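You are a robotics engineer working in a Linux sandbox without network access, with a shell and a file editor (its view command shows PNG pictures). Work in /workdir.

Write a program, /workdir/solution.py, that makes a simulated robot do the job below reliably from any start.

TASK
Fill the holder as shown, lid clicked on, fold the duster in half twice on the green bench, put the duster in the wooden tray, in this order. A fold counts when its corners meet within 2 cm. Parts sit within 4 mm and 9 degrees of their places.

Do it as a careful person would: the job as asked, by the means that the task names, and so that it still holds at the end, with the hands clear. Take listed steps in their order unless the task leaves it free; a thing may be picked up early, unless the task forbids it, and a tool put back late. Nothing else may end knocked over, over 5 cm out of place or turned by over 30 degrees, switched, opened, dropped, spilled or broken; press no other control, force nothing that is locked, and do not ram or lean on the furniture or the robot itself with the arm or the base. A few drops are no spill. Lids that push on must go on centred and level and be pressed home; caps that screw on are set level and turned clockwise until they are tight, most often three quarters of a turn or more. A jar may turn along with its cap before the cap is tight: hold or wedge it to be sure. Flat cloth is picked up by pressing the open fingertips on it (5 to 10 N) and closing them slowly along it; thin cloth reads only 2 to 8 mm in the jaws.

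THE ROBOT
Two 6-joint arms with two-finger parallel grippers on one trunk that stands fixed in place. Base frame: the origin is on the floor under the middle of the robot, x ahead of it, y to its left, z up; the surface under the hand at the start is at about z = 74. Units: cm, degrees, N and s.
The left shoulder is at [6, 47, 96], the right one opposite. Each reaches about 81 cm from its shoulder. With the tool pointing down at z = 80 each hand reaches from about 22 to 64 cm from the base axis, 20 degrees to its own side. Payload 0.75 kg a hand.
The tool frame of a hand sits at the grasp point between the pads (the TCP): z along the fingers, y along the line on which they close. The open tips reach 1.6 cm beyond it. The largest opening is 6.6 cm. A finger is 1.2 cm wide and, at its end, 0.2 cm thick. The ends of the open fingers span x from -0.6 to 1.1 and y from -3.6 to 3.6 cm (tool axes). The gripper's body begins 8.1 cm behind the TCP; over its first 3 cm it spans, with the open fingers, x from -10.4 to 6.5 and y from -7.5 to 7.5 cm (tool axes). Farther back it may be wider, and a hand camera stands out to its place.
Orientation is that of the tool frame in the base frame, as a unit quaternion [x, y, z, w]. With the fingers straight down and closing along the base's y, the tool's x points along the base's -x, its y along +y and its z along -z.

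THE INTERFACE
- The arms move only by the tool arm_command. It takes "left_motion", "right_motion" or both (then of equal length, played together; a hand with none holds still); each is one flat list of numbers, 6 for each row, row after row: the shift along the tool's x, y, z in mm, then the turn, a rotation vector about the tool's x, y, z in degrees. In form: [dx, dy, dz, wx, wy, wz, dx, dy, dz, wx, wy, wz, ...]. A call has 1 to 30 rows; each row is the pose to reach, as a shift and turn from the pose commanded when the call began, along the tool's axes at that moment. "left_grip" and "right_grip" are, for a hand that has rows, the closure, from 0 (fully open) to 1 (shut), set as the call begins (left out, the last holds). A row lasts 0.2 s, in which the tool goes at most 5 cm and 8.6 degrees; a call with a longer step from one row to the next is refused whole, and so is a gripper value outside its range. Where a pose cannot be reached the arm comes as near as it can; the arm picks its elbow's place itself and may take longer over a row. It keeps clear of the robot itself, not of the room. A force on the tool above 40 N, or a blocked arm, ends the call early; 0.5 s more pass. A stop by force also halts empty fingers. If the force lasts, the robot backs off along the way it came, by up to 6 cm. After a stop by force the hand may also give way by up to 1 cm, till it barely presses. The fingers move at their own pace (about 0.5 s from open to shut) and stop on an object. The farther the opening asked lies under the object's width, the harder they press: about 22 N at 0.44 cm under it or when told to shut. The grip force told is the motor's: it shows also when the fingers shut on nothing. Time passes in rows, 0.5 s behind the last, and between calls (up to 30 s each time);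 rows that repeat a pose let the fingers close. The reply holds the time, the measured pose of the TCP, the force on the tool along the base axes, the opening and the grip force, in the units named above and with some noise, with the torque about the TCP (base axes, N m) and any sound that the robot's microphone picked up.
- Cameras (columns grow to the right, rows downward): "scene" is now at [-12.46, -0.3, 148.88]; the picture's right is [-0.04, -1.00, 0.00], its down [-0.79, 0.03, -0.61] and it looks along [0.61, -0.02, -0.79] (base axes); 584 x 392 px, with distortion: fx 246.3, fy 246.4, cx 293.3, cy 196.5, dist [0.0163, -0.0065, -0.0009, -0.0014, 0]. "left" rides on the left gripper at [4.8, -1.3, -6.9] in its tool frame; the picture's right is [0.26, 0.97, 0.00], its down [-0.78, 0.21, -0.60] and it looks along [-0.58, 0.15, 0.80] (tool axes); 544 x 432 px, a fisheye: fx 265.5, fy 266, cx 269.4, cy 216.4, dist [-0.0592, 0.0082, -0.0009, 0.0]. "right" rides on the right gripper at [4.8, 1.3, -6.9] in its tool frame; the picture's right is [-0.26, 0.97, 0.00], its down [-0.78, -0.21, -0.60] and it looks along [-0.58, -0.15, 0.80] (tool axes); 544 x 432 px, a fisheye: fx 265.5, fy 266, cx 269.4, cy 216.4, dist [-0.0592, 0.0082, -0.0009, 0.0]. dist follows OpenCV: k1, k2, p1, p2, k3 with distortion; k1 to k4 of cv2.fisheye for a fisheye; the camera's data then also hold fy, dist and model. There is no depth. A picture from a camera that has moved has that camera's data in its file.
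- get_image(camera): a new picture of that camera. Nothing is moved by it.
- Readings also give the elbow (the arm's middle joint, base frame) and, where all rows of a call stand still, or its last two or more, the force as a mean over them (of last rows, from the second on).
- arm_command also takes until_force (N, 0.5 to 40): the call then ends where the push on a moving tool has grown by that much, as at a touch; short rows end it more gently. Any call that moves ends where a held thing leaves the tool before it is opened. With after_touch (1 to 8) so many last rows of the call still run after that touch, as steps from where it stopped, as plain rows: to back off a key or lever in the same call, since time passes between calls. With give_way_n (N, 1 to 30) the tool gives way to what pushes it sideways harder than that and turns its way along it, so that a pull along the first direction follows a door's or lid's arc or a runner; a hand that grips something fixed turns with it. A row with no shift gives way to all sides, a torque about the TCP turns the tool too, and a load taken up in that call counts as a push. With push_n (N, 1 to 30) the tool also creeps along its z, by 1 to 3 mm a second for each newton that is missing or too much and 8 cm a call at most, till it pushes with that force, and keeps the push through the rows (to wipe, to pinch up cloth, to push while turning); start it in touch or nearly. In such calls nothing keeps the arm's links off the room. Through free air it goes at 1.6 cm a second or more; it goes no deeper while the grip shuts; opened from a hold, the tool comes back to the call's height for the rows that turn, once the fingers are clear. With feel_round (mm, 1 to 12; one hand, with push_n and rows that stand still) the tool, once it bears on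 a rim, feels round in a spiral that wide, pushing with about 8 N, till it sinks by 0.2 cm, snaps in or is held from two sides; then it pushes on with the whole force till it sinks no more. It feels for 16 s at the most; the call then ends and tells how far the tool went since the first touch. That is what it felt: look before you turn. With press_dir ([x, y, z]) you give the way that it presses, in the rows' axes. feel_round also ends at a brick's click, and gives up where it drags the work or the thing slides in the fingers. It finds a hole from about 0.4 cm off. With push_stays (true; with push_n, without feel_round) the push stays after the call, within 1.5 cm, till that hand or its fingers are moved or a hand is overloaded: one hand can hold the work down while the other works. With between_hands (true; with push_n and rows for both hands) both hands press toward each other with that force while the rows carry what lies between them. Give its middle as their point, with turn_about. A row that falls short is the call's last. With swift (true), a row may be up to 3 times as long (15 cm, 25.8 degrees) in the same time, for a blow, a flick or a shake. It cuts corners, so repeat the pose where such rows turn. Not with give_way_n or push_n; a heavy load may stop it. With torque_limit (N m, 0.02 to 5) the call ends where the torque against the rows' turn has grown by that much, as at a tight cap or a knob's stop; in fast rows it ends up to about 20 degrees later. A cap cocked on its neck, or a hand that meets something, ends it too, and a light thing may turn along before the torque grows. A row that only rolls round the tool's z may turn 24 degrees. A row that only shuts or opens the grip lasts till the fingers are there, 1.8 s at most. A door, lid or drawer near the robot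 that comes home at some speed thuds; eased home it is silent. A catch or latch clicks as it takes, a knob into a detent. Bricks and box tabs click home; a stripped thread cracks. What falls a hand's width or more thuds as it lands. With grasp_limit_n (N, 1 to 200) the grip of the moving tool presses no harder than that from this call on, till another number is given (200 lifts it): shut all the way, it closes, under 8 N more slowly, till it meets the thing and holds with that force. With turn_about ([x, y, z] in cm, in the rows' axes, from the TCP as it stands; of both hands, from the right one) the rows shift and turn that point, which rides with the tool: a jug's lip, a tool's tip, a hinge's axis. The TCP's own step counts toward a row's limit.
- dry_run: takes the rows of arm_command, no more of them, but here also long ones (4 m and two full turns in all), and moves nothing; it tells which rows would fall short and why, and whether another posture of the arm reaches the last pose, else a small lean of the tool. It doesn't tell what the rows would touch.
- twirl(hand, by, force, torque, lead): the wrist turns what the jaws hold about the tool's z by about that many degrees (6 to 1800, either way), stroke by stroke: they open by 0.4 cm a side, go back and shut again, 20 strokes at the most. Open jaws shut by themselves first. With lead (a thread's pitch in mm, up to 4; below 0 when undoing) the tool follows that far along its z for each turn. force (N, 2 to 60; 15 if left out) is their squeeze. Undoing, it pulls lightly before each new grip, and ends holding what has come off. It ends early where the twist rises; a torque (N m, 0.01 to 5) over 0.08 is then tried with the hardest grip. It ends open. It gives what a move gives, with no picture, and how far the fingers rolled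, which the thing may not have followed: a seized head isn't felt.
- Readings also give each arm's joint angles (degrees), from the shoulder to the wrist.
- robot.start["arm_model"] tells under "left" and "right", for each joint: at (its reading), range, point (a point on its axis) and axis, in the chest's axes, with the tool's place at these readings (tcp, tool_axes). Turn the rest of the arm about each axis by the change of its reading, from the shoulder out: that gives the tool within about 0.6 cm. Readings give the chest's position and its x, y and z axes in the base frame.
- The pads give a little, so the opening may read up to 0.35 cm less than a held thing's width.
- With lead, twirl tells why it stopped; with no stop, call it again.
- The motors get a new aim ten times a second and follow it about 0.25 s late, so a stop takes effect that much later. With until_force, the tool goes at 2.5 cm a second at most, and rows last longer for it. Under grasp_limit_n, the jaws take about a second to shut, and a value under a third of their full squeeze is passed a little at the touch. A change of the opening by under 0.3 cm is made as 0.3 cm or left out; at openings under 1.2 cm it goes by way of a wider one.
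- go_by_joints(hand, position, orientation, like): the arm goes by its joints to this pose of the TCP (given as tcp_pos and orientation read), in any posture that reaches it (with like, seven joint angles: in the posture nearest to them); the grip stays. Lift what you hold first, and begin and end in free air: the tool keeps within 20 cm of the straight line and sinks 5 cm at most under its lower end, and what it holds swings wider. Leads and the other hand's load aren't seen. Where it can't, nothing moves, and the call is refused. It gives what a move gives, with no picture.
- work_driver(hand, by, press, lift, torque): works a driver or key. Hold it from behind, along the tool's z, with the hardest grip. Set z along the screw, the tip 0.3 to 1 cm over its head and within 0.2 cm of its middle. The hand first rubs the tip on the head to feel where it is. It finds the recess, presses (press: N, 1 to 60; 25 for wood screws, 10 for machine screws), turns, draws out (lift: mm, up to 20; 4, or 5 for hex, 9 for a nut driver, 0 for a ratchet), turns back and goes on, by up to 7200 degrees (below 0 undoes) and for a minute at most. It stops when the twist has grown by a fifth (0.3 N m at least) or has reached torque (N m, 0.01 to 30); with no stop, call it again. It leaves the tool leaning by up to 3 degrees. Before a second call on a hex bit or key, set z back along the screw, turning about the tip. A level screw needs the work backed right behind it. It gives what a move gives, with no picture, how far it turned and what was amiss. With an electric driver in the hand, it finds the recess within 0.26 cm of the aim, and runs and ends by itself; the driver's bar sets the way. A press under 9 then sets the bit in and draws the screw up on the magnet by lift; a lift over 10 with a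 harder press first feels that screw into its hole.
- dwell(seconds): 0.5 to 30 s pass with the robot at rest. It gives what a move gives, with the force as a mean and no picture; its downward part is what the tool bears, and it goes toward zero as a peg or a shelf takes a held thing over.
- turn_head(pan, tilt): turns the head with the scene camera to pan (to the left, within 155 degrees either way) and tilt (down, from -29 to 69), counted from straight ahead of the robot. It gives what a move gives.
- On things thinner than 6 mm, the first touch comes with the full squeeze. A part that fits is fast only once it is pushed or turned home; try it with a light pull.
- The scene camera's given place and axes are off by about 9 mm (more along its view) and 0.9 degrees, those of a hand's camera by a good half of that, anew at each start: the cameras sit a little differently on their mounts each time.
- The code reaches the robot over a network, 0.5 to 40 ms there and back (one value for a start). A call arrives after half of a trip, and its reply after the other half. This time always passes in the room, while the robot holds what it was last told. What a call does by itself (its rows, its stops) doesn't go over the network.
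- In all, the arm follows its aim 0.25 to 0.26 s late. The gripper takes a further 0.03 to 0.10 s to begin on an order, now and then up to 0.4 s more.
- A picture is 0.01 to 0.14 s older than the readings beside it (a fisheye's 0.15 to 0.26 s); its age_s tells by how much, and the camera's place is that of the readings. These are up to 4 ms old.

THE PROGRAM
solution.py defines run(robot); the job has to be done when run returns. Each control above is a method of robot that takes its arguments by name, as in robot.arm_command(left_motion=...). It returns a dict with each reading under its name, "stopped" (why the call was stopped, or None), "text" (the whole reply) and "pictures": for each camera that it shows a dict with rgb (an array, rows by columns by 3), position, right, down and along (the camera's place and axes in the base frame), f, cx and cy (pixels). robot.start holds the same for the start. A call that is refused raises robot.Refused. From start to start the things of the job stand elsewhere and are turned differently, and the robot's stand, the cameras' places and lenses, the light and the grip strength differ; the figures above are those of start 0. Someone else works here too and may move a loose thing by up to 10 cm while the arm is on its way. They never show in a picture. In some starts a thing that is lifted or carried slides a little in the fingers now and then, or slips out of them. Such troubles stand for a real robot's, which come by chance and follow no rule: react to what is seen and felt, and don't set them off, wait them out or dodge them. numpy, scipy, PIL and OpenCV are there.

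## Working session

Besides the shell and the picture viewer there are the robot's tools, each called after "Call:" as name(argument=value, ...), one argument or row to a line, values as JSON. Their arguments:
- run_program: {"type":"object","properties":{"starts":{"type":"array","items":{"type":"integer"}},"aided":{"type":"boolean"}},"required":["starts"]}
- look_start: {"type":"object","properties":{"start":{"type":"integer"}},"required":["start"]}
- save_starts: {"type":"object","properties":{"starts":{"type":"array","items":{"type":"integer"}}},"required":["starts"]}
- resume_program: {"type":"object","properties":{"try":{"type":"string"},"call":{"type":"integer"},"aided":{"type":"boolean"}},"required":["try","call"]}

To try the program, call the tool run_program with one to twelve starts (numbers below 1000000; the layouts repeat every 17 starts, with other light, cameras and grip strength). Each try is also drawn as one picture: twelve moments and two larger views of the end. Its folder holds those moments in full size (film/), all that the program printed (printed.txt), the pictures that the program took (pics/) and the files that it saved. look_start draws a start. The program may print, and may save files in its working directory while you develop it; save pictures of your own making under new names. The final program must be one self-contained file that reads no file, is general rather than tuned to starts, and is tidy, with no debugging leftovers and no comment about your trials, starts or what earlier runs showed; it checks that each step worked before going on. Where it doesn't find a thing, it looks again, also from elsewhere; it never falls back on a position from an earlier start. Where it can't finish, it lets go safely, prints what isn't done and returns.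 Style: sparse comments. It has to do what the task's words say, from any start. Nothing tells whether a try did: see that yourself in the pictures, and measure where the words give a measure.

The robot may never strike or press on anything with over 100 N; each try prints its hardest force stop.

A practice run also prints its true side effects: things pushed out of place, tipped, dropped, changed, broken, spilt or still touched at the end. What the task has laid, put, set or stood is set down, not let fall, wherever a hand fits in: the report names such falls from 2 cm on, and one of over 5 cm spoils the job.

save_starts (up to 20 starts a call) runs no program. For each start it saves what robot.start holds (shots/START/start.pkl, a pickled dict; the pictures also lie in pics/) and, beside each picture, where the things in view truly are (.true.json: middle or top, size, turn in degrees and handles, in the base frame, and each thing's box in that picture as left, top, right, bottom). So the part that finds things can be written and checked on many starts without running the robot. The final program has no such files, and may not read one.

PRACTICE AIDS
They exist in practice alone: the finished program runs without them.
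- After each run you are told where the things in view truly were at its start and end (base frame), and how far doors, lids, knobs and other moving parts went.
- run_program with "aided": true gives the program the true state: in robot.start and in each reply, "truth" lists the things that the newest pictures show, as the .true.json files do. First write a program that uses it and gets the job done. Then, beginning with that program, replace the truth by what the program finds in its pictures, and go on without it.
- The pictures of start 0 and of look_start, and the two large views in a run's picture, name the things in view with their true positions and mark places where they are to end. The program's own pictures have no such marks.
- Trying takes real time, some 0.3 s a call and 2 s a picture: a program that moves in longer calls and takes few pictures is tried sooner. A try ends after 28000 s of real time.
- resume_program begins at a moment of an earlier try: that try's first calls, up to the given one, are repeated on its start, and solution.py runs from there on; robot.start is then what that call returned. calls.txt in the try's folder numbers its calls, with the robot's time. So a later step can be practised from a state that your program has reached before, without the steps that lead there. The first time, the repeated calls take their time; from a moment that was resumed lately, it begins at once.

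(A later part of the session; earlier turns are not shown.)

```bash
cd /workdir; cat src/core.py; cat src/cell.py
```

```text
"""Fills the polish holder, folds the duster twice and lays it in the tray (cm, degrees, N)."""
import itertools
from contextlib import suppress

import cv2
import numpy as np
from scipy.spatial import cKDTree
from scipy.spatial.transform import Rotation

BENCH = 74.0
AHEAD, LEFT, UP = np.eye(3)
OPEN = 6.6
TIP = 1.65


class Trouble(Exception):
    """A step that could not be done."""


class Setback(Trouble):
    """A step that went wrong and is worth another try."""


class NoWay(Setback):
    """A move that the arm can't make; nothing has been moved."""


# ---------------------------------------------------------------- geometry

def turn(vector):
    return cv2.Rodrigues(np.radians(np.asarray(vector, float)))[0]


def turn_of(matrix):
    return Rotation.from_matrix(matrix).as_rotvec(degrees=True)


def unit(v):
    v = np.asarray(v, float)
    return v / (np.linalg.norm(v, axis=-1, keepdims=True) + 1e-12)


def heading(v):
    return float(np.degrees(np.arctan2(v[1], v[0])))


def wrap(angle, period=360.0):
    return (angle + period / 2) % period - period / 2


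class Pose:
    def __init__(self, p=(0, 0, 0), R=None):
        self.p = np.array(p, float)
        self.R = np.eye(3) if R is None else np.array(R, float)

    def __matmul__(self, other):
        return Pose(self(other.p), self.R @ other.R)

    def __call__(self, points):
        return np.asarray(points, float) @ self.R.T + self.p

    def inverse(self):
        return Pose(-self.R.T @ self.p, self.R.T)

    def shifted(self, shift):
        return Pose(self.p + shift, self.R)

    def at_height(self, z):
        return Pose([self.p[0], self.p[1], z], self.R)

    def nudged(self, x):
        return Pose(self.p + x[:3], turn(x[3:6]) @ self.R)

    def toward(self, other, share):
        spin = turn_of(other.R @ self.R.T)
        return Pose(self.p + share * (other.p - self.p), turn(share * spin) @ self.R)

    def gap(self, other):
        return np.linalg.norm(other.p - self.p), np.linalg.norm(turn_of(other.R @ self.R.T))


def standing(x, y, yaw=0.0, z=BENCH):
    return Pose([x, y, z], turn([0, 0, yaw]))


def downward(yaw=0.0, lean=0.0):
    """Tool axes with the fingers down, the camera facing yaw and the tips swung that way by lean."""
    return turn([0, 0, yaw]) @ turn([0, -lean, 0]) @ np.diag([-1.0, 1.0, -1.0])


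def line(a, b, step=3.0):
    far, spin = a.gap(b)
    n = int(max(1, np.ceil(far / step), np.ceil(spin / 5.5)))
    return [a.toward(b, (i + 1) / n) for i in range(n)]


# ---------------------------------------------------------------- arms

JOINTS = [0, 1, 3, 4, 5, 6]
DEAD_BAND = np.array([0.27, 0.63, 0.38, 0.04, 0.04, 0.28])
SAG = np.array([0.0, -0.27, 0.0, 0.0, 0.0, 0.0])


class Arm:
    """Kinematics of one arm, with the joint and camera offsets that calibration finds."""

    def __init__(self, start, side):
        model = start["arm_model"][side]
        chest = Pose(start["chest position"], np.array(start["chest axes"]).T)
        self.side = side
        self.zero = np.array(model["at"])[JOINTS]
        self.limits = np.array(model["range"])[JOINTS]
        self.points = chest(np.array(model["point"])[JOINTS])
        self.axes = unit(np.array(model["axis"])[JOINTS] @ chest.R.T)
        tool_axes = Rotation.from_matrix(np.array(model["tool_axes"]).T).as_matrix()
        self.tool = chest @ Pose(model["tcp"], tool_axes)
        self.shoulder = self.points[1]
        self.wrist = self.tool.inverse()(self.points[4])
        self.span = np.linalg.norm(np.diff(self.points[[1, 2, 4]], axis=0), axis=1).sum()
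        self.offsets = np.zeros(6)
        self.lag = np.zeros(6)
        self.read(start)
        self.mount = self.forward(self.q).inverse() @ camera_pose(start["pictures"][side])
        self.eye = self.mount

    def read(self, reply):
        side = self.side
        told = Pose(reply[side + "_tcp_pos"], Rotation.from_quat(reply[side + "_orientation"]).as_matrix())
        self.q = self.solve(told, np.array(reply[side + "_joint angles"])[JOINTS])[0]
        self.width = reply[side + "_width"]
        self.force = np.array(reply.get(side + "_mean force", reply[side + "_wrist_force"]))

    def chain(self, q):
        frame, axes, points = Pose(), [], []
        for axis, point, angle in zip(self.axes, self.points, q - self.zero):
            axes.append(frame.R @ axis)
            points.append(frame(point))
            R = turn(axis * angle)
            frame = frame @ Pose(point - R @ point, R)
        return frame @ self.tool, np.array(axes), np.array(points)

    def forward(self, q):
        return self.chain(q)[0]

    def solve(self, goal, q):
        q = np.array(q, float)
        for _ in range(40):
            pose, axes, points = self.chain(q)
            J = np.c_[np.cross(axes, pose.p - points), 10 * axes].T
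            error = np.r_[goal.p - pose.p, 10 * np.radians(turn_of(goal.R @ pose.R.T))]
            if np.abs(error).max() < 2e-3:
                return q, True
            step = np.degrees(np.linalg.solve(J.T @ J + 0.02 * np.eye(6), J.T @ error))
            q += step * min(1.0, 20.0 / np.abs(step).max())
        return q, False

    @property
    def pose(self):
        return self.forward(self.q + self.offsets)

    def posture(self, pose, seed=None, easy=False):
        """Joint readings that put the tool at pose, or None; easy leaves room for corrections."""
        if not self.spans([pose], 0.0):
            return None
        if seed is None:
            waist = heading(pose.p - self.shoulder) - heading(self.tool.p - self.shoulder)
            seed = np.array([self.zero[0] + waist * self.axes[0][2], 25, 85, 0, 70, 0.0])
            seed[5] = wrap(turn_of(self.forward(seed).R.T @ pose.R)[2] * (self.axes[5] @ self.tool.R[:, 2]))
        q, found = self.solve(pose, seed + self.offsets)
        q = q - self.offsets
        spare = np.array([8, 4, 8, 12, 12, 12]) if easy else 1.5
        inside = (q > self.limits[:, 0] + spare).all() and (q < self.limits[:, 1] - spare).all()
        return q if found and inside and q[2] > (26 if easy else 9) and q[4] > (18 if easy else 8) else None

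    def spans(self, poses, spare=0.75):
        return all(np.linalg.norm(pose(self.wrist) - self.shoulder) < self.span - spare for pose in poses)

    def keeps_to(self, poses):
        """Whether the arm can go through the poses without changing its posture."""
        q = None
        for pose in poses:
            q = self.posture(pose, q)
            if q is None or np.abs(q - self.limits.mean(1))[-1] > np.ptp(self.limits[-1]) / 2 - 10:
                return False
        return True

    def joint_path(self, poses, q=None):
        path, q = [], self.q if q is None else q
        for pose in poses:
            q = self.posture(pose, q)
            if q is None:
                raise NoWay(f"the {self.side} hand can't reach {pose.p.round(1)}")
            path.append(q)
        return path

    def rows(self, path, settle):
        """Rows that lead each joint by its dead band, so that the tool itself follows the path."""
        last, lead, aims = self.q, np.zeros(6), []
        for q in path:
            lead = np.where(np.abs(q - last) > 0.02, np.sign(q - last) * DEAD_BAND, lead)
            aims.append(q + lead)
            last = q
        if settle:
            aims += [aims[-1], aims[-1], last]
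        return self.aiming(aims)

    def aiming(self, aims):
        base = self.forward(self.q + self.lag + SAG).inverse()
        steps = [base @ self.forward(aim + SAG) for aim in aims]
        self.aim = aims[-1]
        return [float(v) for s in steps for v in np.r_[10 * s.p, turn_of(s.R)]]


def camera_pose(picture):
    axes = np.array([picture["right"], picture["down"], picture["along"]]).T
    return Pose(picture["position"], Rotation.from_matrix(axes).as_matrix())


class Rig:
    def __init__(self, robot):
        self.robot = robot
        self.left, self.right = Arm(robot.start, "left"), Arm(robot.start, "right")
        self.arms = (self.left, self.right)
        self.heard = ""

    def call(self, control, **arguments):
        try:
            reply = getattr(self.robot, control)(**arguments)
        except self.robot.Refused as refusal:
            raise Trouble(f"{control} was refused: {refusal}")
        for arm in self.arms:
            arm.read(reply)
        self.heard += str(reply.get("heard") or "")
        return reply

    def play(self, paths, settle=True, pressing=False, **options):
        """Runs joint paths of equal length; pressing keeps what the arms fell short as their lag."""
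        count = len(next(iter(paths.values())))
        for first in range(0, count, 26):
            final = first + 26 >= count
            motions = {arm.side + "_motion": arm.rows(path[first:first + 26], settle and final)
                       for arm, path in paths.items()}
            before = {arm: arm.q for arm in paths}
            reply = self.call("arm_command", **motions, **options)
            for arm, path in paths.items():
                if reply["stopped"]:
                    arm.lag = np.clip(arm.q - before[arm], -DEAD_BAND, DEAD_BAND)
                elif pressing or not (settle and final):
                    arm.lag = arm.aim - arm.q
                else:
                    arm.lag = np.clip(0.4 * (arm.aim - arm.q), -0.2, 0.2)
            if reply["stopped"]:
                break
        return reply

    def aim(self, arm, aims):
        """Gives the motors these angles as they are, to press with."""
        reply = self.call("arm_command", **{arm.side + "_motion": arm.aiming(aims)})
        arm.lag = np.zeros(6) if reply["stopped"] else arm.aim - arm.q
        return reply

    def follow(self, arm, poses, step=3.0, **options):
        path, last = [], arm.pose
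        for pose in poses:
            path += line(last, pose, step)
            last = pose
        return self.play({arm: arm.joint_path(path)}, **options)

    def together(self, goals, step=1.5, **options):
        """Moves the hands through their lists of poses in step with each other."""
        paths = {arm: [arm.pose] for arm in goals}
        for poses in zip(*goals.values()):
            n = max(len(line(path[-1], pose, step)) for path, pose in zip(paths.values(), poses))
            for path, pose in zip(paths.values(), poses):
                path += [path[-1].toward(pose, (i + 1) / n) for i in range(n)]
        return self.play({arm: arm.joint_path(path[1:]) for arm, path in paths.items()}, **options)

    def go(self, arm, *poses, within=None, **options):
        before = arm.force
        reply = self.follow(arm, poses, **options)
        for _ in range(4 if within else 0):
            far, spin = arm.pose.gap(poses[-1])
            if reply["stopped"] or far + spin / 8 < within or np.linalg.norm(arm.force - before) > 8:
                break
            reply = self.follow(arm, poses[-1:])
        return reply

    def grip(self, arms, width, **options):
        for arm in [arms] if isinstance(arms, Arm) else arms:
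            options.update({arm.side + "_motion": [0.0] * 6, arm.side + "_grip": float(np.clip(1 - width / OPEN, 0, 1))})
        return self.call("arm_command", **options)

    def push(self, arm, force, rows, **options):
        """Bears straight down with that force while the rows stand still."""
        down = [float(v) for v in -UP @ arm.pose.R]
        reply = self.call("arm_command", **{arm.side + "_motion": [0.0] * 6 * rows}, push_n=force, press_dir=down, **options)
        arm.lag = np.zeros(6)
        return reply


# ---------------------------------------------------------------- the bench and what stands on it

HEADROOM = 89.5


def lattice(xs, ys, zs, spacing=1.1):
    axes = [np.linspace(low, high, 1 + int(np.ceil((high - low) / spacing))) for low, high in (xs, ys)]
    return np.array(np.meshgrid(*axes, zs)).reshape(3, -1).T


def hand_points(width):
    """Points over the gripper, its camera and the wrist, in the tool frame."""
    levels = [row[2] for row in FINGER][::-1]
    xs, ys = (np.array([row[i] for row in FINGER])[::-1] for i in (0, 1))
    finger = np.array([[x, y + width / 2, z] for z in np.arange(TIP, -6.6, -0.68)
                       for x in np.linspace(*(np.interp(z, levels, column) for column in xs.T), 4)
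                       for y in (np.interp(z, levels, column) for column in ys.T)])
    rail, lens = lattice((-1.8, 1.9), (-7.7, 7.7), [-7.1, -9.9]), lattice((4, 6.5), (-3, 3), [-6.6])
    bracket, box = lattice((-3.6, -2.5), (-2.6, 2.6), [-8.1]), lattice((-10.8, -5), (-2.7, 2.7), [-9.3])
    return np.vstack([finger, finger * (1, -1, 1), rail, lens, bracket, box, lattice((-11.5, 4), (-3, 3), [-12, -18], 3)])


def off_trunk(points):
    return np.maximum(points[:, 0] - 18, points[:, 2] - 83.5).min()


def lying(part, spot, yaw):
    """The part on its side over spot, its top toward yaw."""
    R = turn([0, 0, yaw]) @ turn([0, 90, 0])
    return Pose(spot + part.radius * UP - part.height / 2 * R[:, 2], R)


def is_lying(pose):
    return pose.R[2, 2] < 0.7


class Cell:
    """What the robot knows of the bench, and the moves that keep clear of it."""

    def __init__(self, robot):
        self.robot = robot
        self.rig = Rig(robot)
        self.holder, self.tray, self.leaflet = Holder(), Tray(), Leaflet()
        self.parts = make_parts()
        self.seated = []
        self.survey = None

    def bodies(self, *without):
        return [body for body in (self.holder, self.tray, self.leaflet, *self.parts)
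                if body.pose is not None and body not in without]

    def clutter(self):
        return self.bodies(self.holder, self.tray, self.leaflet)

    def look(self, arm=None):
        camera = arm.side if arm else "scene"
        view = View(self.robot.get_image(camera=camera)["pictures"][camera], arm)
        if self.survey and not arm:
            view.pose = self.survey.head_pose(view)
        return view

    def clearance(self, poses, points, *without):
        spots = np.concatenate([pose(points) for pose in poses])
        gaps = [body.depth_outside(body.pose.inverse()(spots)).min() for body in self.bodies(*without)]
        return min([off_trunk(spots)] + gaps)

    def leg(self, arm, q, goal, points, load, floor):
        """A joint path from q up, across and down, at the lowest height over floor that clears everything."""
        start = arm.forward(q + arm.offsets)
        for height in np.arange(max(floor, min(start.p[2], goal.p[2])), 108, 1.0):
            up, over = (pose.at_height(max(height, pose.p[2])) for pose in (start, goal))
            first, last = arm.posture(up, q) if height > start.p[2] else q, arm.posture(over)
            if first is None or last is None:
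                continue
            poses = [arm.forward(first + (last - first) * s + arm.offsets) for s in np.linspace(0, 1, 33)]
            far, spin = 32 * np.max([a.gap(b) for a, b in zip(poses, poses[1:])], 0)
            n = int(np.ceil(max(far / 3.5, spin / 6.5, np.abs(last - first).max() / 6, 1)))
            low = min(pose(points)[:, 2].min() for pose in poses)
            if low > max(BENCH + 1.2, floor - 3.5) and self.clearance(poses, points, load) > 1.3:
                rise = arm.joint_path(line(start, up), q) if height > start.p[2] + 0.3 else []
                fall = arm.joint_path(line(over, goal), last) if height > goal.p[2] + 0.3 else []
                return rise + [first + (last - first) * i / n for i in range(n + 1)] + fall

    def route(self, arm, goal, load, floor):
        """The direct way to goal, else one by a place nearer to the shoulder, where the arm can rise higher."""
        points = hand_points(arm.width)
        if load:
            points = np.r_[points, load.held(load.solid())]
        path = self.leg(arm, arm.q, goal, points, load, floor)
        for end, yaw in [(end, yaw) for yaw in (0, 35, -35, 70, -70) for end in (goal, arm.pose)]:
            if path:
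                return path
            via = end.shifted(11 * turn([0, 0, yaw]) @ unit((arm.shoulder - end.p) * (1, 1, 0)))
            if arm.posture(via) is not None and self.clearance(line(via.at_height(100), via, 1.5), points, load) > 1.3:
                first = self.leg(arm, arm.q, via, points, load, floor)
                second = first and self.leg(arm, first[-1], goal, points, load, floor)
                path = second and first + second
        raise NoWay(f"the {arm.side} hand has no clear way to {goal.p.round(1)}")

    def travel(self, arm, goal, load=None, floor=HEADROOM, **options):
        return self.rig.play({arm: self.route(arm, goal, load, floor)}, **options)

    def vantage(self, arm, spot, yaw=0.0, lean=0.0):
        """Moves to the nearest free pose to the one given, and takes a picture there."""
        back = unit((arm.shoulder - spot) * (1, 1, 0))
        for retreat in (0, 2, -2, 4, -4, 6, -6, 9, -9, 12, 16, 20):
            pose = Pose(spot + retreat * back, downward(yaw, lean))
            if arm.spans([pose], 1.5) and arm.posture(pose) is not None and self.clearance([pose], hand_points(OPEN)) > 2.5:
                with suppress(NoWay):
                    self.travel(arm, pose)
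                    break
        return self.look(arm)

    def park(self, *arms):
        for arm in arms:
            self.travel(arm, Pose([30, 1.1 * arm.shoulder[1], 102], downward()))

    # ------------------------------------------------------------ first looks

    def find_fixture(self, body, view, xs, ys, yaws):
        others = self.bodies(body)
        score, pose = search(body, [view], xs, ys, [turn([0, 0, yaw]) for yaw in yaws], others=others)
        pose = search_near(body, [view], pose, 1.5, 0.5, range(-6, 7, 2), others)[1]
        fits = [Fit(body, [view], pose, [2, 2, 1.5, 1, 1, 5], reaches) for reaches in ((8, 6, 4, 3, 2, 1.5), (4, 3, 2, 1.5))]
        fit = max(fits, key=lambda fit: fit.support)
        print(body.name, round(score, 2), round(fit.support, 2), fit.pose.p)
        if score > 0.1 and fit.support > 0.5:
            body.pose = standing(*view.on_plane(fit.pose.p, BENCH)[:2], heading(fit.pose.R[:, 0]))

    def take_stock(self):
        rig = self.rig
        unsure = [arm for arm in rig.arms if not find_eye(View(self.robot.start["pictures"][arm.side], arm))]
        self.park(*rig.arms)
        for arm in unsure:
            find_eye(self.look(arm))
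        self.survey = Survey(rig.arms)
        for pan, tilt in ((0, 48), (15, 42), (-15, 55)):
            rig.call("turn_head", pan=pan, tilt=tilt)
            view = self.look()
            if self.holder.pose is None:
                self.find_fixture(self.holder, view, np.arange(30, 76), np.arange(-5, 66), range(-40, 41, 10))
            if self.tray.pose is None:
                self.find_fixture(self.tray, view, np.arange(28, 76, 1.5), np.arange(-72, 10, 1.5), range(-45, 45, 9))
            if self.leaflet.pose is None:
                self.find_fixture(self.leaflet, view, np.arange(45, 105, 1.5), np.arange(-10, 70, 2), range(-36, 37, 6))
            for landmark in self.bodies(self.leaflet):
                self.survey.sight(view, landmark)
            if self.holder.pose and self.tray.pose:
                return view
        raise Trouble("the holder or the tray is not to be seen")

    def calibrate(self, arm, own, other):
        """Learns the arm's errors from looks at its own landmark and at the other arm's."""
        views, seen = [], 0
        for landmark, stations in (own, other):
            for x, y, z, yaw, lean in stations:
                views.append(self.vantage(arm, landmark.pose.p + (x, y, z), yaw, lean))
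                if self.survey.sight(views[-1], landmark, rough=seen < 3):
                    seen += 1
                    self.survey.solve()
            if seen < 3:
                raise Trouble(f"the {arm.side} hand's camera can't make out the {landmark.name}")
        print(arm.side, seen, arm.offsets, self.survey.sizes.round(1))
        for view in views:
            view.refresh()
        return views

    # ------------------------------------------------------------ loose parts

    def refine(self, part, views, guess, settled=True):
        """How well the views bear out the part near guess, and its pose there (None if they don't)."""
        others = self.bodies(part, self.leaflet)
        fallen = is_lying(guess)
        spread = [0.5, 0.5, 0.2, 0.4, 0.4, 4 if fallen or part.symmetry else 0.01]
        if fallen and not settled:
            spread[2:5] = 0.6, 6, 6
        yaws = (-8, -4, 0, 4, 8) if fallen and not settled else (0,)
        score, pose = search_near(part, views, guess, 0.6, 0.15, yaws, [o for o in others if o in self.parts])
        yaws = range(-45, 45, 15) if part.symmetry and not (fallen or settled) else (0,)
        starts = [guess] + [spun(part, pose, yaw) for yaw in yaws]
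        fit = best_fit(Fit(part, views, start, spread, (5, 3, 2, 2), others, part.height / 2 * UP) for start in starts)
        print("  refine", part.name, score, fit.support, fit.expected, fit.pose.p, fit.pose.R[:, 2] if fallen else heading(fit.pose.R[:, 0]))
        return score + fit.support, fit.pose if score > 0 and fit.support > 0.4 and score + fit.support > 0.8 else None

    def locate(self, part, views):
        """Looks for the part on the bench and on the holder, standing or else lying."""
        part.pose, holder = None, self.holder
        x, y, _ = holder.pose.p
        spots = lattice((max(20, x - 40), x + 20), (y - 38, y + 34), [BENCH], 0.7)
        spots[holder.depth_outside(holder.pose.inverse()(spots + UP)) < 0, 2] += holder.height
        others = self.bodies(holder, self.leaflet)
        for other in others:
            spots = spots[other.depth_outside(other.pose.inverse()(spots + 0.6 * UP)) > 0.6 * part.radius]
        scores = appearance(part, np.eye(3), spots, views)[0]
        found = [(0, None)]
        for _ in range(3):
            if max(merit for merit, _ in found) < 1.25:
                spot = spots[scores.argmax()]
                scores[np.linalg.norm(spots - spot, axis=1) < 4] = -1
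                found.append(self.refine(part, views, Pose(spot), False))
        if max(merit for merit, _ in found) < 1.25 and part.height > part.radius:
            green = np.mean([sample(view.likeness("green"), view.project(spots + part.radius * UP)) for view in views], 0)
            guesses = []
            for pose in (lying(part, 0, yaw) for yaw in range(0, 360, 12)):
                feet = spots[green < 0.6] + pose.p
                scores = appearance(part, pose.R, feet, views, others)[0]
                guesses.append((-scores.max(), Pose(feet[scores.argmax()], pose.R)))
            found += [self.refine(part, views, guess, False) for _, guess in sorted(guesses, key=lambda pair: pair[0])[:3]]
        pose = max(found, key=lambda pair: pair[0] * bool(pair[1]))[1]
        if pose and part.symmetry and is_lying(pose) and part.last_seen is not None:
            # A stick's ends look alike; its foot is the one nearer to where it stood.
            pose = min(pose, spun(part, pose, 180), key=lambda p: np.linalg.norm(p.p - part.last_seen))
        if pose:
            part.pose, part.last_seen = pose, pose.p

    def missing(self, parts, view):
        """Those of the parts that ought to show in the view, but don't."""
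        gone = []
        for part in parts:
            others = [other for other in self.bodies(part) if other in self.parts]
            share = appearance(part, part.pose.R, part.pose.p[None], [view], others)[1][0]
            score = search_near(part, [view], part.pose, 0.6, 0.3, others=others)[0]
            print("    review", part.name, share, score) if share > 0.3 and score < 0.3 else None
            if share > 0.4 and score < 0.0:
                gone.append(part)
        return gone
```

```bash
cd /workdir; cat src/fill.py; cat src/dev.py src/t_fast.py src/t_all.py src/t_fill.py
```

```text
# ---------------------------------------------------------------- filling the holder

FLOOR = 1.0
LID_SEAT = 3.2
CONTACT = np.array([0.3, 0.0, TIP - 0.4])
# How high above its foot each part is gripped, and the opening that this reads.
GRIPS = {"tin": (3.1, 5.1), "lid": (0.8, 5.6), "bottle": (4.8, 3.5), "brush": (7.3, 2.15),
         "pale stick": (5.4, 1.5), "dark stick": (5.4, 1.5)}
LEANS = [0] + [sign * angle for angle in (12, 22, 30, 38, 45, 52, 60, 70, 90) for sign in (1, -1)]
OVERVIEW = [(-8, 0, 26, 0, -20), (-10, 12, 22, -20, -10), (-20, 0, 20, 0, 0), (-10, -12, 22, 20, -10)]


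def opening(part, releasing=False):
    return min(OPEN, GRIPS[part.name][1] + (0.7 if releasing and part.symmetry else 1.8))


def grasp(part, pose, axes):
    """The tool pose that grips the part at pose, with the tool's axes given in the part's frame."""
    raised = max(0.0, 1.05 - part.radius) if is_lying(pose) else 0.0
    return (pose @ Pose(GRIPS[part.name][0] * UP - axes @ CONTACT, axes)).shifted(raised * UP)


def backed_off(part, tool, share=1.0):
    """The tool drawn back from its grip till it is clear of the part."""
    return tool.shifted(-share * (part.height - GRIPS[part.name][0] + 2.5) * tool.R[:, 2])


def holding(part, pose, rise):
    """The tool pose that holds the part at rise above pose."""
    return pose.shifted(rise * UP) @ part.held.inverse()


class Filler:
    def __init__(self, cell):
        self.cell, self.rig, self.arm = cell, cell.rig, cell.rig.left
        self.tin, self.lid = cell.parts[:2]
        self.loose = list(cell.parts)
        self.views = []

    def seat(self, part, holder, entering=False):
        """The part's place; a stick enters tipped a little, which keeps the fingers off the brush."""
        if part is self.lid:
            return holder @ self.cell.holder.pose.inverse() @ self.tin.pose.shifted(LID_SEAT * UP)
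        x, y, _ = Holder.sockets[part.name]
        return holder @ Pose([x, y, FLOOR], turn([3.0 if entering and part.symmetry else 0, 0, 0]))

    # ------------------------------------------------------------ planning

    def best_axes(self, part, pose, width, lean, liked):
        """The room left and the tool's axes in the part's frame, for the best grip at pose with this lean."""
        points, choices = hand_points(width), [(-9, -9, 0)]
        beneath = self.tin if part is self.lid and self.tin not in self.loose and pose.p[2] > BENCH + 3 else None
        for yaw in range(0, 360, 90 if part.symmetry else 10):
            tool = grasp(part, pose, downward(yaw, lean))
            clear = backed_off(part, tool)
            if abs(tool.R[2, 1]) > (0.25 if part.symmetry else 0.09) or tool.R[2, 2] > -0.3:
                continue
            if all(self.arm.posture(step, easy=True) is not None for step in (tool, tool.shifted(4 * UP), clear.at_height(HEADROOM))):
                way = [tool, tool.shifted(3.5 * UP)] + line(tool, clear, 1.3) + line(clear, clear.at_height(HEADROOM), 2.0)
                room = min(self.cell.clearance(way, points, part, beneath), 4 * (tool(points)[:, 2].min() - BENCH) + 0.3)
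                choices.append((min(room, 1.2) - abs(wrap(heading(tool.R[:, 1]) - 90 - liked)) / 300, room, yaw))
        _, room, yaw = max(choices)
        return room, downward(yaw, lean)

    def plan(self, part, start, goal):
        """The tool's axes for the grip and the part's spin at the goal, leaning no more than need be."""
        best, choice = 0.1, None
        for lean in LEANS:
            room, taking = self.best_axes(part, start, opening(part), lean, 40)
            if room > best:
                spare, leaving = self.best_axes(part, goal, opening(part, True), lean, heading(self.cell.holder.pose.R[:, 1]))
                if min(room, spare + 0.4) > best:
                    best, choice = min(room, spare + 0.4), (taking, Pose(R=leaving @ taking.T))
                    print("  plan", lean, spare, room, heading(-(start.R @ taking)[:, 0]), heading(-leaving[:, 0]))
            if best > 0.55:
                break
        return choice

    def free_spots(self, part):
        """Places on the bare bench, well inside the arm's reach, the roomiest first."""
        spots = lattice((26, 60), self.cell.holder.pose.p[1] + np.array([-20, 25]), [BENCH], 2.0)
        spots = spots[np.abs(np.linalg.norm((spots - self.arm.shoulder)[:, :2], axis=1) - 43) < 9]
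        around = spots[:, None] + 5 * ring(12)[0]
        green = np.max([sample(view.likeness("green"), view.project(around)) for view in self.views], 0).mean(1)
        room = np.min([body.depth_outside(body.pose.inverse()(spots + UP)) for body in self.cell.bodies(part)], 0)
        merit = np.minimum(room, 14) - 30 * (1 - green)
        for _ in range(3):
            if merit.max() > 3:
                spot = spots[merit.argmax()]
                merit[np.linalg.norm(spots - spot, axis=1) < 8] = 0
                yield spot

    def staging(self, part, seat):
        """A pose on the bench that the part can be brought to, and seated from, and the plan to bring it there."""
        spots = list(self.free_spots(part))
        goals = [Pose(spot) for spot in spots]
        if is_lying(part.pose):
            goals += [lying(part, spot, heading(self.arm.shoulder - spot) + yaw) for yaw in (0, 45, -45, 90, -90) for spot in spots]
        for goal in goals:
            plan = self.plan(part, part.pose, goal)
            if plan and (any(self.plan(part, goal, Pose(spot)) for spot in spots) if is_lying(goal) else self.plan(part, goal, seat)):
                return goal, plan
        raise Setback(f"there is no room for the hand at the {part.name}")

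    # ------------------------------------------------------------ seeing

    def find_parts(self, views):
        self.views = views
        for part in self.loose:
            part.pose = None
        for part in self.loose:
            self.cell.locate(part, views)

    def overview(self):
        return [self.cell.vantage(self.arm, self.cell.holder.pose.p + row[:3], *row[3:]) for row in OVERVIEW]

    def holder_in(self, view):
        """Where the holder is as this view has it."""
        cell, known = self.cell, self.cell.holder.pose
        fit = Fit(cell.holder, [view], known, [0.3] * 6, (6, 4, 2.5, 2), cell.bodies(cell.holder, cell.leaflet),
                  known.inverse()(view.pose.p))
        return fit.pose if fit.support > 0.5 else known

    def measure(self, part):
        """Takes a picture, and from it how the part lies in the fingers if that has changed."""
        view = self.cell.look(self.arm)
        known, grip = view.tool @ part.held, part.held.inverse()(CONTACT)
        support = Fit(part, [view], known, [1e-3] * 6, (2,)).support
        if support < 0.75 * part.support:
            spread = [0.3] * 3 + [5] * 3
            fit = best_fit(Fit(part, [view], known, spread, reaches, pivot=grip) for reaches in ((8, 5, 3, 2, 2), (4, 3, 2, 2)))
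            print("    refit", support, fit.support, fit.expected)
            if fit.support > max(support + 0.15, 0.5) or part.support > 1:
                part.held, part.support = view.tool.inverse() @ fit.pose, fit.support
        part.pose = view.tool @ part.held
        print("  measure %.2f" % support, "held", part.held.p, (part.pose.R[:2, 2] * 57.3), DEV(self, part))
        return view

    def sits(self, part, views):
        """Whether the views show the part in its place; if so, that is taken as its pose."""
        cell = self.cell
        seat = self.seat(part, self.holder_in(views[0]) if len(views) == 1 else cell.holder.pose)
        spread = [0.3, 0.3, 0.5, 3, 3, 4 if part.symmetry else 0.01]
        others = cell.bodies(part, cell.leaflet)
        fit = best_fit(Fit(part, views, seat, spread, reaches, others) for reaches in ((8, 5, 3, 2, 2), (3, 2, 2)))
        miss = fit.pose.p - seat.p
        print("  seated", part.name, fit.support, miss, fit.pose.R[:2, 2] * 57.3, DEV(self, part))
        if fit.support < 0.45 or np.abs(miss).max() > 0.6 or fit.pose.R[2, 2] < 0.99:
            return False
        part.pose = self.seat(part, cell.holder.pose).shifted(np.clip(miss, -0.12, 0.12) * (1, 1, 0))
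        return True

    # ------------------------------------------------------------ handling

    def check_hold(self, part, reply=None):
        part.last_seen = (self.arm.pose @ part.held).p
        if abs(self.arm.width - GRIPS[part.name][1]) > 0.35 or reply and reply["stopped"]:
            raise Setback(f"the {part.name} is not held as it should be")

    def let_go(self, part):
        arm = self.arm
        self.rig.grip(arm, max(opening(part, True), min(arm.width + 0.7, OPEN)))
        for goal in (backed_off(part, arm.pose), arm.pose.shifted(6 * UP + 2 * unit(arm.shoulder - arm.pose.p))):
            if arm.posture(goal, arm.q) is not None:
                return self.rig.go(arm, goal, step=1.5)

    def pick(self, part, axes, wary):
        cell, arm, rig = self.cell, self.arm, self.rig
        rig.grip(arm, opening(part))
        cell.travel(arm, backed_off(part, grasp(part, part.pose, axes)).at_height(HEADROOM))
        for share in (0.85, 0.0, 0.0):
            view = cell.look(arm)
            others = [other for other in self.loose if other is not part and other.pose]
            part.pose = cell.refine(part, [view], part.pose)[1]
            if part.pose is None or wary and cell.missing(others, view):
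                raise Setback("the parts no longer stand where they stood")
            goal = backed_off(part, grasp(part, part.pose, axes), share)
            if rig.go(arm, goal, within=0.15, step=1.5, until_force=12)["stopped"]:
                raise Setback(f"the hand met something on its way to the {part.name}")
        rig.grip(arm, 0, grasp_limit_n=20)
        part.held, part.support = arm.pose.inverse() @ part.pose, np.inf
        print("  width", arm.width, "held", part.held.p)
        self.check_hold(part)
        self.check_hold(part, rig.go(arm, arm.pose.shifted(1.5 * UP), step=1.0))
        self.measure(part)

    def lower(self, part, pose):
        """Lowers the part toward pose till it touches, and tells how far above it that is."""
        # The lid is only laid on here; it is pressed home with the fingertips.
        rise = 0.2 if part is self.lid and pose.p[2] > BENCH + 3 else -0.4
        self.rig.go(self.arm, holding(part, pose, rise), step=0.15, until_force=6)
        self.check_hold(part)
        return (self.arm.pose @ part.held).p[2] - pose.p[2]

    def set_down(self, part, pose):
        self.check_hold(part, self.cell.travel(self.arm, holding(part, pose, 2.0), part, 0))
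        self.measure(part)
        self.check_hold(part, self.rig.go(self.arm, holding(part, pose, 1.0), within=0.2))
        self.lower(part, pose)
        self.let_go(part)

    def insert(self, part, spin):
        cell, arm, rig = self.cell, self.arm, self.rig
        depth = self.tin.height - LID_SEAT if part is self.lid else Holder.height - FLOOR

        def see_seat():
            return self.seat(part, self.holder_in(self.measure(part)), True) @ spin

        self.check_hold(part, cell.travel(arm, holding(part, self.seat(part, cell.holder.pose, True) @ spin, depth + 2.0), part, 0))
        for attempt in range(4):
            seat = see_seat()
            for tries in range(8):
                self.check_hold(part, rig.go(arm, holding(part, seat, depth + 0.45)))
                seat = see_seat()
                miss = part.pose.p - seat.p
                print("    off", miss)
                if np.hypot(*miss[:2]) < 0.1 + 0.015 * tries and miss[2] < depth + 0.75:
                    break
            if self.lower(part, seat) > 0.45:
                rig.push(arm, 6, 5, feel_round=4)
                print("  felt", (arm.pose @ part.held).p - seat.p, arm.force)
            if see_seat().p[2] + 0.45 > part.pose.p[2]:
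                return self.let_go(part)
            rig.go(arm, arm.pose.shifted(1.2 * UP))
        raise Setback(f"the {part.name} does not go in")

    def press_lid(self):
        arm, rig = self.arm, self.rig
        R = arm.pose.R
        touch = Pose(self.lid.pose.p + self.lid.height * UP - R @ (CONTACT[0], 0, TIP), R)
        rig.grip(arm, 0)
        rig.go(arm, touch.shifted(1.2 * UP), within=0.2)
        early, rig.heard = rig.heard, ""
        rig.go(arm, touch.shifted(-0.6 * UP), step=0.15, until_force=6)
        for force in (14, 22, 30):
            rig.push(arm, force, 10)
            print("  pushed", force, arm.force, arm.pose.p - touch.p, DEV(self, self.lid))
            if "snap" in rig.heard:
                break
        rig.go(arm, touch.shifted(3.0 * UP), step=1.0)
        if "snap" not in early + rig.heard:
            raise Setback("the lid has not clicked on")

    def install(self, part, wary):
        if part.pose is None:
            raise Setback(f"the {part.name} is not to be seen")
        seat = self.seat(part, self.cell.holder.pose, True)
        plan = None if is_lying(part.pose) else self.plan(part, part.pose, seat)
        if not plan:
            goal, (axes, spin) = self.staging(part, seat)
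            print("  staging", goal.p, goal.R[:, 2])
            self.pick(part, axes, wary)
            self.set_down(part, goal @ spin)
            raise Setback(f"the {part.name} has to be taken anew")
        self.pick(part, plan[0], wary)
        self.rig.heard = ""
        self.insert(part, plan[1])
        if not self.sits(part, [self.cell.look(self.arm)]):
            raise Setback(f"the {part.name} is not in its place")
        if part is self.lid:
            self.press_lid()

    def fill(self, views):
        cell, arm = self.cell, self.arm
        self.find_parts(views)
        setbacks = 0
        while self.loose:
            part = self.loose[0]
            print(part.name, "#", cell.robot.n)
            try:
                self.install(part, setbacks == 0)
                self.loose.remove(part)
                setbacks = 0
            except Setback as setback:
                print("  SETBACK", setback, "#", cell.robot.n, arm.width)
                setbacks += 1
                if setbacks > 7:
                    raise
                if arm.pose.p[2] < HEADROOM - 1:
                    self.let_go(part)
                self.rig.grip(arm, OPEN)
                part.pose = None
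                self.find_parts(self.overview())
        views = self.overview()
        for part in cell.parts:
            self.sits(part, views)


# ---- development only
import pickle, time
STATE = ''
np.set_printoptions(precision=2, suppress=True, linewidth=200)


class Spy:
    def __init__(self, robot):
        self._r = robot; self.start = robot.start; self.Refused = robot.Refused
        self.state = None; self.log = []; self.truth = {}; self.n = 0; self.note(robot.start)

    def note(self, r):
        for t in r.get("truth") or []:
            self.truth[t["name"] + ("_top" if "top" in t else "")] = t

    def __getattr__(self, name):
        def f(**kw):
            r = getattr(self._r, name)(**kw); self.n += 1
            self.note(r)
            self.log.append((name, kw, {k: v for k, v in r.items() if k != "text"}))
            extra = {k: v for k, v in r.items() if v is not None and not k.startswith(("stops so far", "stopped in", "left_", "right_", "chest", "head", "left j", "right j")) and k not in ("t", "text", "truth", "pictures", "taken")}
            if extra: print("   #%d" % self.n, str(extra).replace("the force on the tool changed by as much as was asked", "touch").split("; the commanded")[0].replace("{'stopped': ", ""), extra.get("heard", ""))
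            return r
        return f

    def save(self):
        pickle.dump(dict(start=self.start, log=self.log, state=self.state), open("log.pkl", "wb"))


import builtins
def print(*a, **k):
    with open("debug.txt", "a") as f: builtins.print(*[round(float(x), 2) if isinstance(x, (float, np.floating)) else x for x in a], file=f)
    if a and str(a[0]).startswith(("TROUBLE", "Not done", "Done")): builtins.print(*a)


NAMES = {'tin': 'polish tin', 'lid': 'red lid', 'bottle': 'lemon oil bottle', 'brush': 'round wax brush', 'pale stick': 'pale filler stick', 'dark stick': 'dark filler stick'}


def DEV(f, part):
    T = f.cell.robot.truth
    if NAMES[part.name] not in T or "green bench_top" not in T: return "#%d" % f.cell.robot.n
    t = T[NAMES[part.name]]; b = T["green bench_top"]["top"]
    x, y, _ = Holder.sockets.get(part.name, Holder.sockets["tin"])
    return "#%d true %s tilt %s" % (f.cell.robot.n, np.array(t["centre"]) - [b[0] - 10 + x, b[1] + 34 + y, 74 + part.height / 2], t.get("tilt"))


def dump_state(cell, name="state.pkl"):
    P = lambda p: None if p is None else (p.p, p.R)
    r = cell.rig.call("dwell", seconds=0.5)
    pickle.dump(dict(start=cell.robot.state["start"] if cell.robot.state else cell.robot.start, t=r["t"], key=r["left_tcp_pos"] + r["right_tcp_pos"], n=cell.robot.n, x=cell.survey.x,
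                     arms=[(a.offsets, P(a.eye), a.lag) for a in cell.rig.arms],
                     bodies=[P(b.pose) for b in (cell.holder, cell.tray, cell.leaflet, *cell.parts)]), open(name, "wb"))
    print("state", name, cell.robot.n)


def load_state(spy, S=None):
    import glob
    now = spy.start
    if S is None and STATE: S = pickle.load(open("/workdir/states/%s.pkl" % STATE, "rb"))
    if S is None:
        all = [pickle.load(open(f, "rb")) for f in glob.glob("/workdir/states/*.pkl")]
        S = min(all, key=lambda S: abs(S["t"] - now["t"]) + np.abs(np.array(S["key"]) - (now["left_tcp_pos"] + now["right_tcp_pos"])).sum())
    spy.start = S["start"]; spy.state = S
    cell = Cell(spy)
    cell.survey = Survey(cell.rig.arms); cell.survey.x = S["x"]
    for a, (o, e, lag) in zip(cell.rig.arms, S["arms"]):
        a.offsets, a.eye, a.lag = o, Pose(*e), lag
        a.read(now)
    for b, p in zip((cell.holder, cell.tray, cell.leaflet, *cell.parts), S["bodies"]):
        b.pose = p and Pose(*p)
    spy.start = now
    return cell


def SNAP(f, tag, cams):
    spy = f.cell.robot
    if "duster" not in spy.truth: return print(spy.n, tag, 'w', f.left.width, f.right.width)
    if not tag.startswith("outline"):
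        for c in cams or ("scene",): spy.get_image(camera=c)
    d = spy.truth["duster"]; C = np.array(d["own_corners"]); D = np.linalg.norm(C[:, None] - C, axis=2); Q = C - C[3]
    S = lambda v: ' '.join('%.1f' % a for a in v).replace('-0.0', '0').replace('0.0', '0')
    w = ('w', f.left.width, f.right.width) if tag[:3] in 'pin han gri' else ()
    if D.max() > 20:
        return print(spy.n, tag, 'c3', S(C[3][:2]), 'c0', S(Q[0, :2]), 'c1-2', S((C[1] - C[2])[:2]), 'c2', S(Q[2, :2]), *w)
    if tag != 'hanging': Q = Q @ turn([0, 0, 0 if C[3, 1] > -8 and tag[0] != '(' else heading(C.mean(0) - d['centre']) - 135])
    print(spy.n, tag, 'c3', S(C[3][:2]), 'x', S(Q[:3, 0]), 'y', S(Q[:3, 1]), *(('z', S(Q[:3, 2])) if np.abs(Q[:, 2]).max() > 0.45 else ()), 'ALL %.1f' % D.max(), *w)


def DESC(hands):
    return [(round(heading(-t.R[:, 0])), round(np.degrees(np.arcsin(-t.R[2, 0])))) for t in hands.values()]


def run(robot):
    import glob
    spy = Spy(robot); t0 = time.time()
    try:
        key = lambda s: np.r_[s["left_tcp_pos"], s["right_tcp_pos"], s["pictures"]["scene"]["position"], s["pictures"]["scene"]["f"]]
        all = {int(f.split('/')[-1][:-4]): pickle.load(open(f, "rb")) for f in glob.glob("/workdir/cal/*.pkl")}
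        n = min(all, key=lambda n: np.abs(key(all[n]["start"]) - key(robot.start)).sum())
        S = all[n]; S["bodies"][3:] = [None] * 6
        cell = load_state(spy, S)
        for arm in cell.rig.arms: arm.lag = np.zeros(6)
        for starts, v in VARIANTS:
            if n in starts: V.update(v); print("V", v)
        cell.park(*cell.rig.arms)
        f = Folder(cell)
        f.fold_twice()
        if V.get('stow', 1): f.stow()
    except Trouble as e:
        print("TROUBLE", e)
    finally:
        print('time', time.time() - t0)
        robot.turn_head(pan=150, tilt=-20)
        spy.save()


def run(robot):
    spy = Spy(robot); t0 = time.time()
    try:
        cell = Cell(spy)
        views = prepare(cell)
        try: Filler(cell).fill(views)
        except Trouble as e: print("TROUBLE", e)
        cell.park(cell.rig.left)
        dump_state(cell, 'filled.pkl'); print('time', time.time() - t0)
        f = Folder(cell)
        f.fold_twice()
        dump_state(cell, 'f2.pkl')
        f.stow()
    except Trouble as e:
        print("TROUBLE", e)
    finally:
        print('time', time.time() - t0)
        spy.save()


def run(robot):
    spy = Spy(robot)
    try:
        cell = Cell(spy)
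        cell.take_stock()
        cell.calibrate(cell.rig.right, cell.tray, [(-4,0,26,0,-10),(-4,10,22,-40,0),(-4,-10,22,40,0),(0,4,20,-90,0),(-16,0,16,0,15),(-8,18,18,-70,10)])
        cell.park(cell.rig.right)
        Filler(cell).fill()
        cell.park(cell.rig.left)
        dump_state(cell)
    except Trouble as e:
        print("TROUBLE", e)
    finally:
        spy.save()
```

```bash
cd /workdir; for s in 8 36 3; do echo == $s; cut -c1-200 runs/121_$s/debug.txt | sed -n '8,45p'; done; cat ld.py
```

```text
== 8
== 36
== 3
import sys,glob,re,numpy as np
for a in sys.argv[1:]:
  rows=[]
  for d in sorted(glob.glob('/workdir/runs/%s_*'%a),key=lambda d:int(d.split('start')[1])):
    T=open(d+'/debug.txt').read().split('\n'); num=lambda l:[float(x) for x in re.findall(r'-?\d+\.?\d*',l)]
    v=re.sub(r"[{}' ]",'',T[0][2:]) if T[0].startswith('V') else ''
    heel=' '.join('%.2f'%np.mean(num(l)[2:4]) for l in T if ' heel' in l)
    res=[re.sub(r'.* c3 \S+ \S+ ','',l).replace('ALL ','=') for l in T if 'outline' in l and 'ALL' in l]
    v+=' '+''.join(re.sub(r'.*\] \[|[ \]]','',l) for l in T[3:] if l.startswith('plan') and not re.search(r'\(-[89]\d',l))[-14:]
    bad=[l.strip()[:70] for l in T if 'SETBACK' in l or 'TROUBLE' in l]
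    print(d.split('start')[1].ljust(3),v,'h',heel,'|',' | '.join(res),*bad[:3])cut: runs/121_8/debug.txt: No such file or directory
cut: runs/121_36/debug.txt: No such file or directory
cut: runs/121_3/debug.txt: No such file or directory
```

```bash
cd /workdir; for s in 8 36 3; do echo == $s; cut -c1-200 runs/121_start$s/debug.txt | sed -n '10,48p'; done
```

```text
== 8
32 outline area 630 ext 17.4 34.0 c3 30.6 11.8 c0 -0.4 0.7 c1-2 0 0.6 c2 -1.0 -34.3
plan [0. 0. 0.] [29.8 -8.  74. ] [(1, 15), (1, 0)]
  rim [29.52 -4.65] ends 2 0.14
  rim [47.   -4.88] ends 2 1.24
  band [0.11 0.12] [1.36 1.61]
   bear 0 [-0.18  0.1   0.13] tilt -0.04 F [ 0.66 -1.01  4.68]
  heel [-0.6  -0.85] [0.76 0.84] 0.03
   bear 1 [-0.04  0.09  0.16] tilt 0.1 F [-1.04  1.66  6.37]
  heel [-0.94 -1.2 ] [0.36 0.44] 0.06
   bear 1 [-0.02  0.06  0.14] tilt -0.03 F [ 0.89 -2.21  7.09]
  heel [-0.83 -1.1 ] [0.51 0.59] 0.04
   bear 2 [-0.08 -0.07 -0.01] tilt 0.11 F [-0.03 -0.13  5.69]
71 pinched c3 30.2 10.2 c0 0 0.9 c1-2 0 0.2 c2 -1.8 -30 w 0.2 0.73
   #72 'stopped in row 3 (right hand): the held thing left the tool 
  SETBACK the duster is not in both hands
   #75 {'left hand out of reach, approached as far as the arm can': 'row 3 (row 3: the arm would meet the other arm; short by 0.9 cm and 0.0 degrees)'} 
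   #76 {'left hand out of reach, approached as far as the arm can': 'row 1 (row 1: the arm would meet the other arm; short by 1.6 cm and 0.0 degrees)'} 
83 outline area 586 ext 17.3 32.8 c3 31.1 12.1 c0 -0.7 0.3 c1-2 0 0.2 c2 -2.9 -32.4
plan [0. 0. 0.] [29.8 -8.  74. ] [(-3, 15), (-3, 0)]
  rim [30.01 -3.63] ends 2 2.0
  rim [46.56 -5.28] ends 2 2.41
  band [ 0.1 -0.1] [1.03 1.87]
   bear 1 [-0.02  0.04  0.16] tilt 0.04 F [-0.05 -0.31  7.71]
  heel [-0.65 -1.17] [-0.65 -1.17] 0.06
   bear 0 [-0.01 -0.08 -0.04] tilt 0.01 F [-1.4  -1.81  5.82]
102 pinched c3 31.0 11.2 c0 -1.7 -1.0 c1-2 0.2 -0.2 c2 -2.5 -29.8 w 0.99 0.26
  lifted 0.0 [ 0.03  0.04 -1.14]
107 hanging c3 18.7 -11.1 x 1.6 1.9 -0.9 y 12.0 9.0 -1.5 z 5.1 3.2 0.4 ALL 14.5 w 0.96 0.26
   #108 {'left hand out of reach, approached as far as the arm can': 'row 25 (row 25: the arm would meet the other arm; short by 0.6 cm and 1.0 degrees)'} 
   #110 {'left hand out of reach, approached as far as the arm can': 'row 1 (row 1: the arm would meet the other arm; short by 1.7 cm and 4.0 degrees)'} 
117 outline area 354 ext 17.6 17.4 c3 26.3 -15.9 x 11.1 7.3 -0.5 y 15.3 12.7 2.4 ALL 18.9
time 335.73
== 36
   bear 0 [ 0.04 -0.1   0.34] tilt -0.02 F [-1.04  1.42  8.93]
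   bear 1 [ 0.08 -0.12  0.05] tilt -0.06 F [-0.26 -0.32  7.99]
44 pinched c3 67.1 8.4 c0 -30 -0.3 c1-2 -29.8 -0.4 c2 1.1 -34.3 w 0.75 0.2
48 hanging c3 26.0 11.3 c0 0 1.0 c1-2 -0.5 0.7 c2 0.6 -34.0 w 0.2 0.2
56 outline area 626 ext 17.0 34.0 c3 30.7 11.6 c0 0 0.8 c1-2 0 0.8 c2 0.2 -34.4
plan [0. 0. 0.] [ 31.15 -10.5   74.  ] [(1, 20), (1, 0)]
  rim [30.03 -5.19] ends 2 0.04
  rim [47.63 -4.98] ends 2 1.2
  band [0.08 0.05] [1.58 1.89]
   bear 0 [-0.02 -0.07  0.12] tilt -0.03 F [-0.47 -0.49  7.13]
  heel [-0.92 -1.25] [0.75 0.75] 0.02
   bear 1 [-0.07  0.01  0.12] tilt 0.14 F [-0.07  1.71  4.61]
  heel [-1.1 -1.4] [0.55 0.55] 0.02
   bear 1 [-0.07 -0.09  0.02] tilt 0.02 F [ 2.09  2.27 10.44]
86 pinched c3 30.1 9.7 c0 0.6 0.9 c1-2 0 0.5 c2 0 -30.2 w 0.21 0.0
   #87 'stopped in row 5 (right hand): the held thing left the tool 
  SETBACK the duster is not in both hands
   #90 {'left hand out of reach, approached as far as the arm can': 'row 2 (row 2: the arm would meet the other arm; short by 0.4 cm and 0.0 degrees)'} 
   #91 {'left hand out of reach, approached as far as the arm can': 'row 1 (row 1: the arm would meet the other arm; short by 1.4 cm and 0.0 degrees)'} 
99 outline area 591 ext 16.9 33.3 c3 29.8 12.2 c0 0.3 1.1 c1-2 0 0.6 c2 1.7 -33.1
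plan [0. 0. 0.] [ 31.15 -10.5   74.  ] [(1, 20), (1, 0)]
  rim [30.61 -3.71] ends 2 1.06
  rim [47.24 -3.38] ends 2 2.05
  band [0.04 0.05] [2.63 1.99]
   bear 0 [-0.16  0.01  0.13] tilt 0.19 F [-1.16  1.86  6.88]
  heel [-1.6  -1.47] [-1.6  -1.47] 0.03
   bear 1 [ 0.08 -0.02  0.  ] tilt 0.01 F [-1.19 -2.79  7.03]
119 pinched c3 28.8 10.1 c0 0 0.7 c1-2 0 0.7 c2 2.2 -29.3 w 0.43 0.2
  lifted 0.0 [ 0.09  0.05 -1.12]
124 hanging c3 26.6 -0.9 x 0.2 -2.3 -2.1 y -0.5 -2.2 -3.8 z -0.7 -1.5 -3.4 ALL 5.5 w 0.2 0.18
133 outline area 348 ext 18.8 15.2 c3 33.7 -0.3 x -0.4 -2.5 -4.4 y -0.2 -1.5 -2.9 ALL 5.3
time 376.66
== 3
30 outline area 624 ext 17.0 34.3 c3 30 13.4 c0 -0.2 0.9 c1-2 -0.3 0.8 c2 -0.8 -34.3
plan [0. 0. 0.] [29.8 -8.  74. ] [(0, 20), (0, 0)]
  rim [28.88 -3.3 ] ends 2 1.42
  rim [46.14 -3.86] ends 2 0.17
  band [0.12 0.05] [1.4  1.74]
   bear 0 [-0.09 -0.11  0.24] tilt -0.03 F [-1.44  2.54  8.96]
  heel [-0.8 -1.1] [0.65 0.65] 0.14
   bear 1 [-0.17  0.12  0.01] tilt 0.17 F [ 0.66  1.01 10.69]
53 pinched c3 29.4 11.3 c0 0.3 1.2 c1-2 -0.5 1.5 c2 -0.3 -30.1 w 0.88 0.16
  lifted 0.07 [ 0.02  0.05 -0.93]
58 hanging c3 30.9 -17.1 c0 -9.7 16.1 c1-2 -3.9 19.5 c2 -6.1 -3.2 w 0.84 0.16
68 outline area 388 ext 18.0 19.8 c3 31.4 -17.9 c0 -1.5 19.4 c1-2 5.3 22.1 c2 -5.0 -2.7
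time 240.8
```

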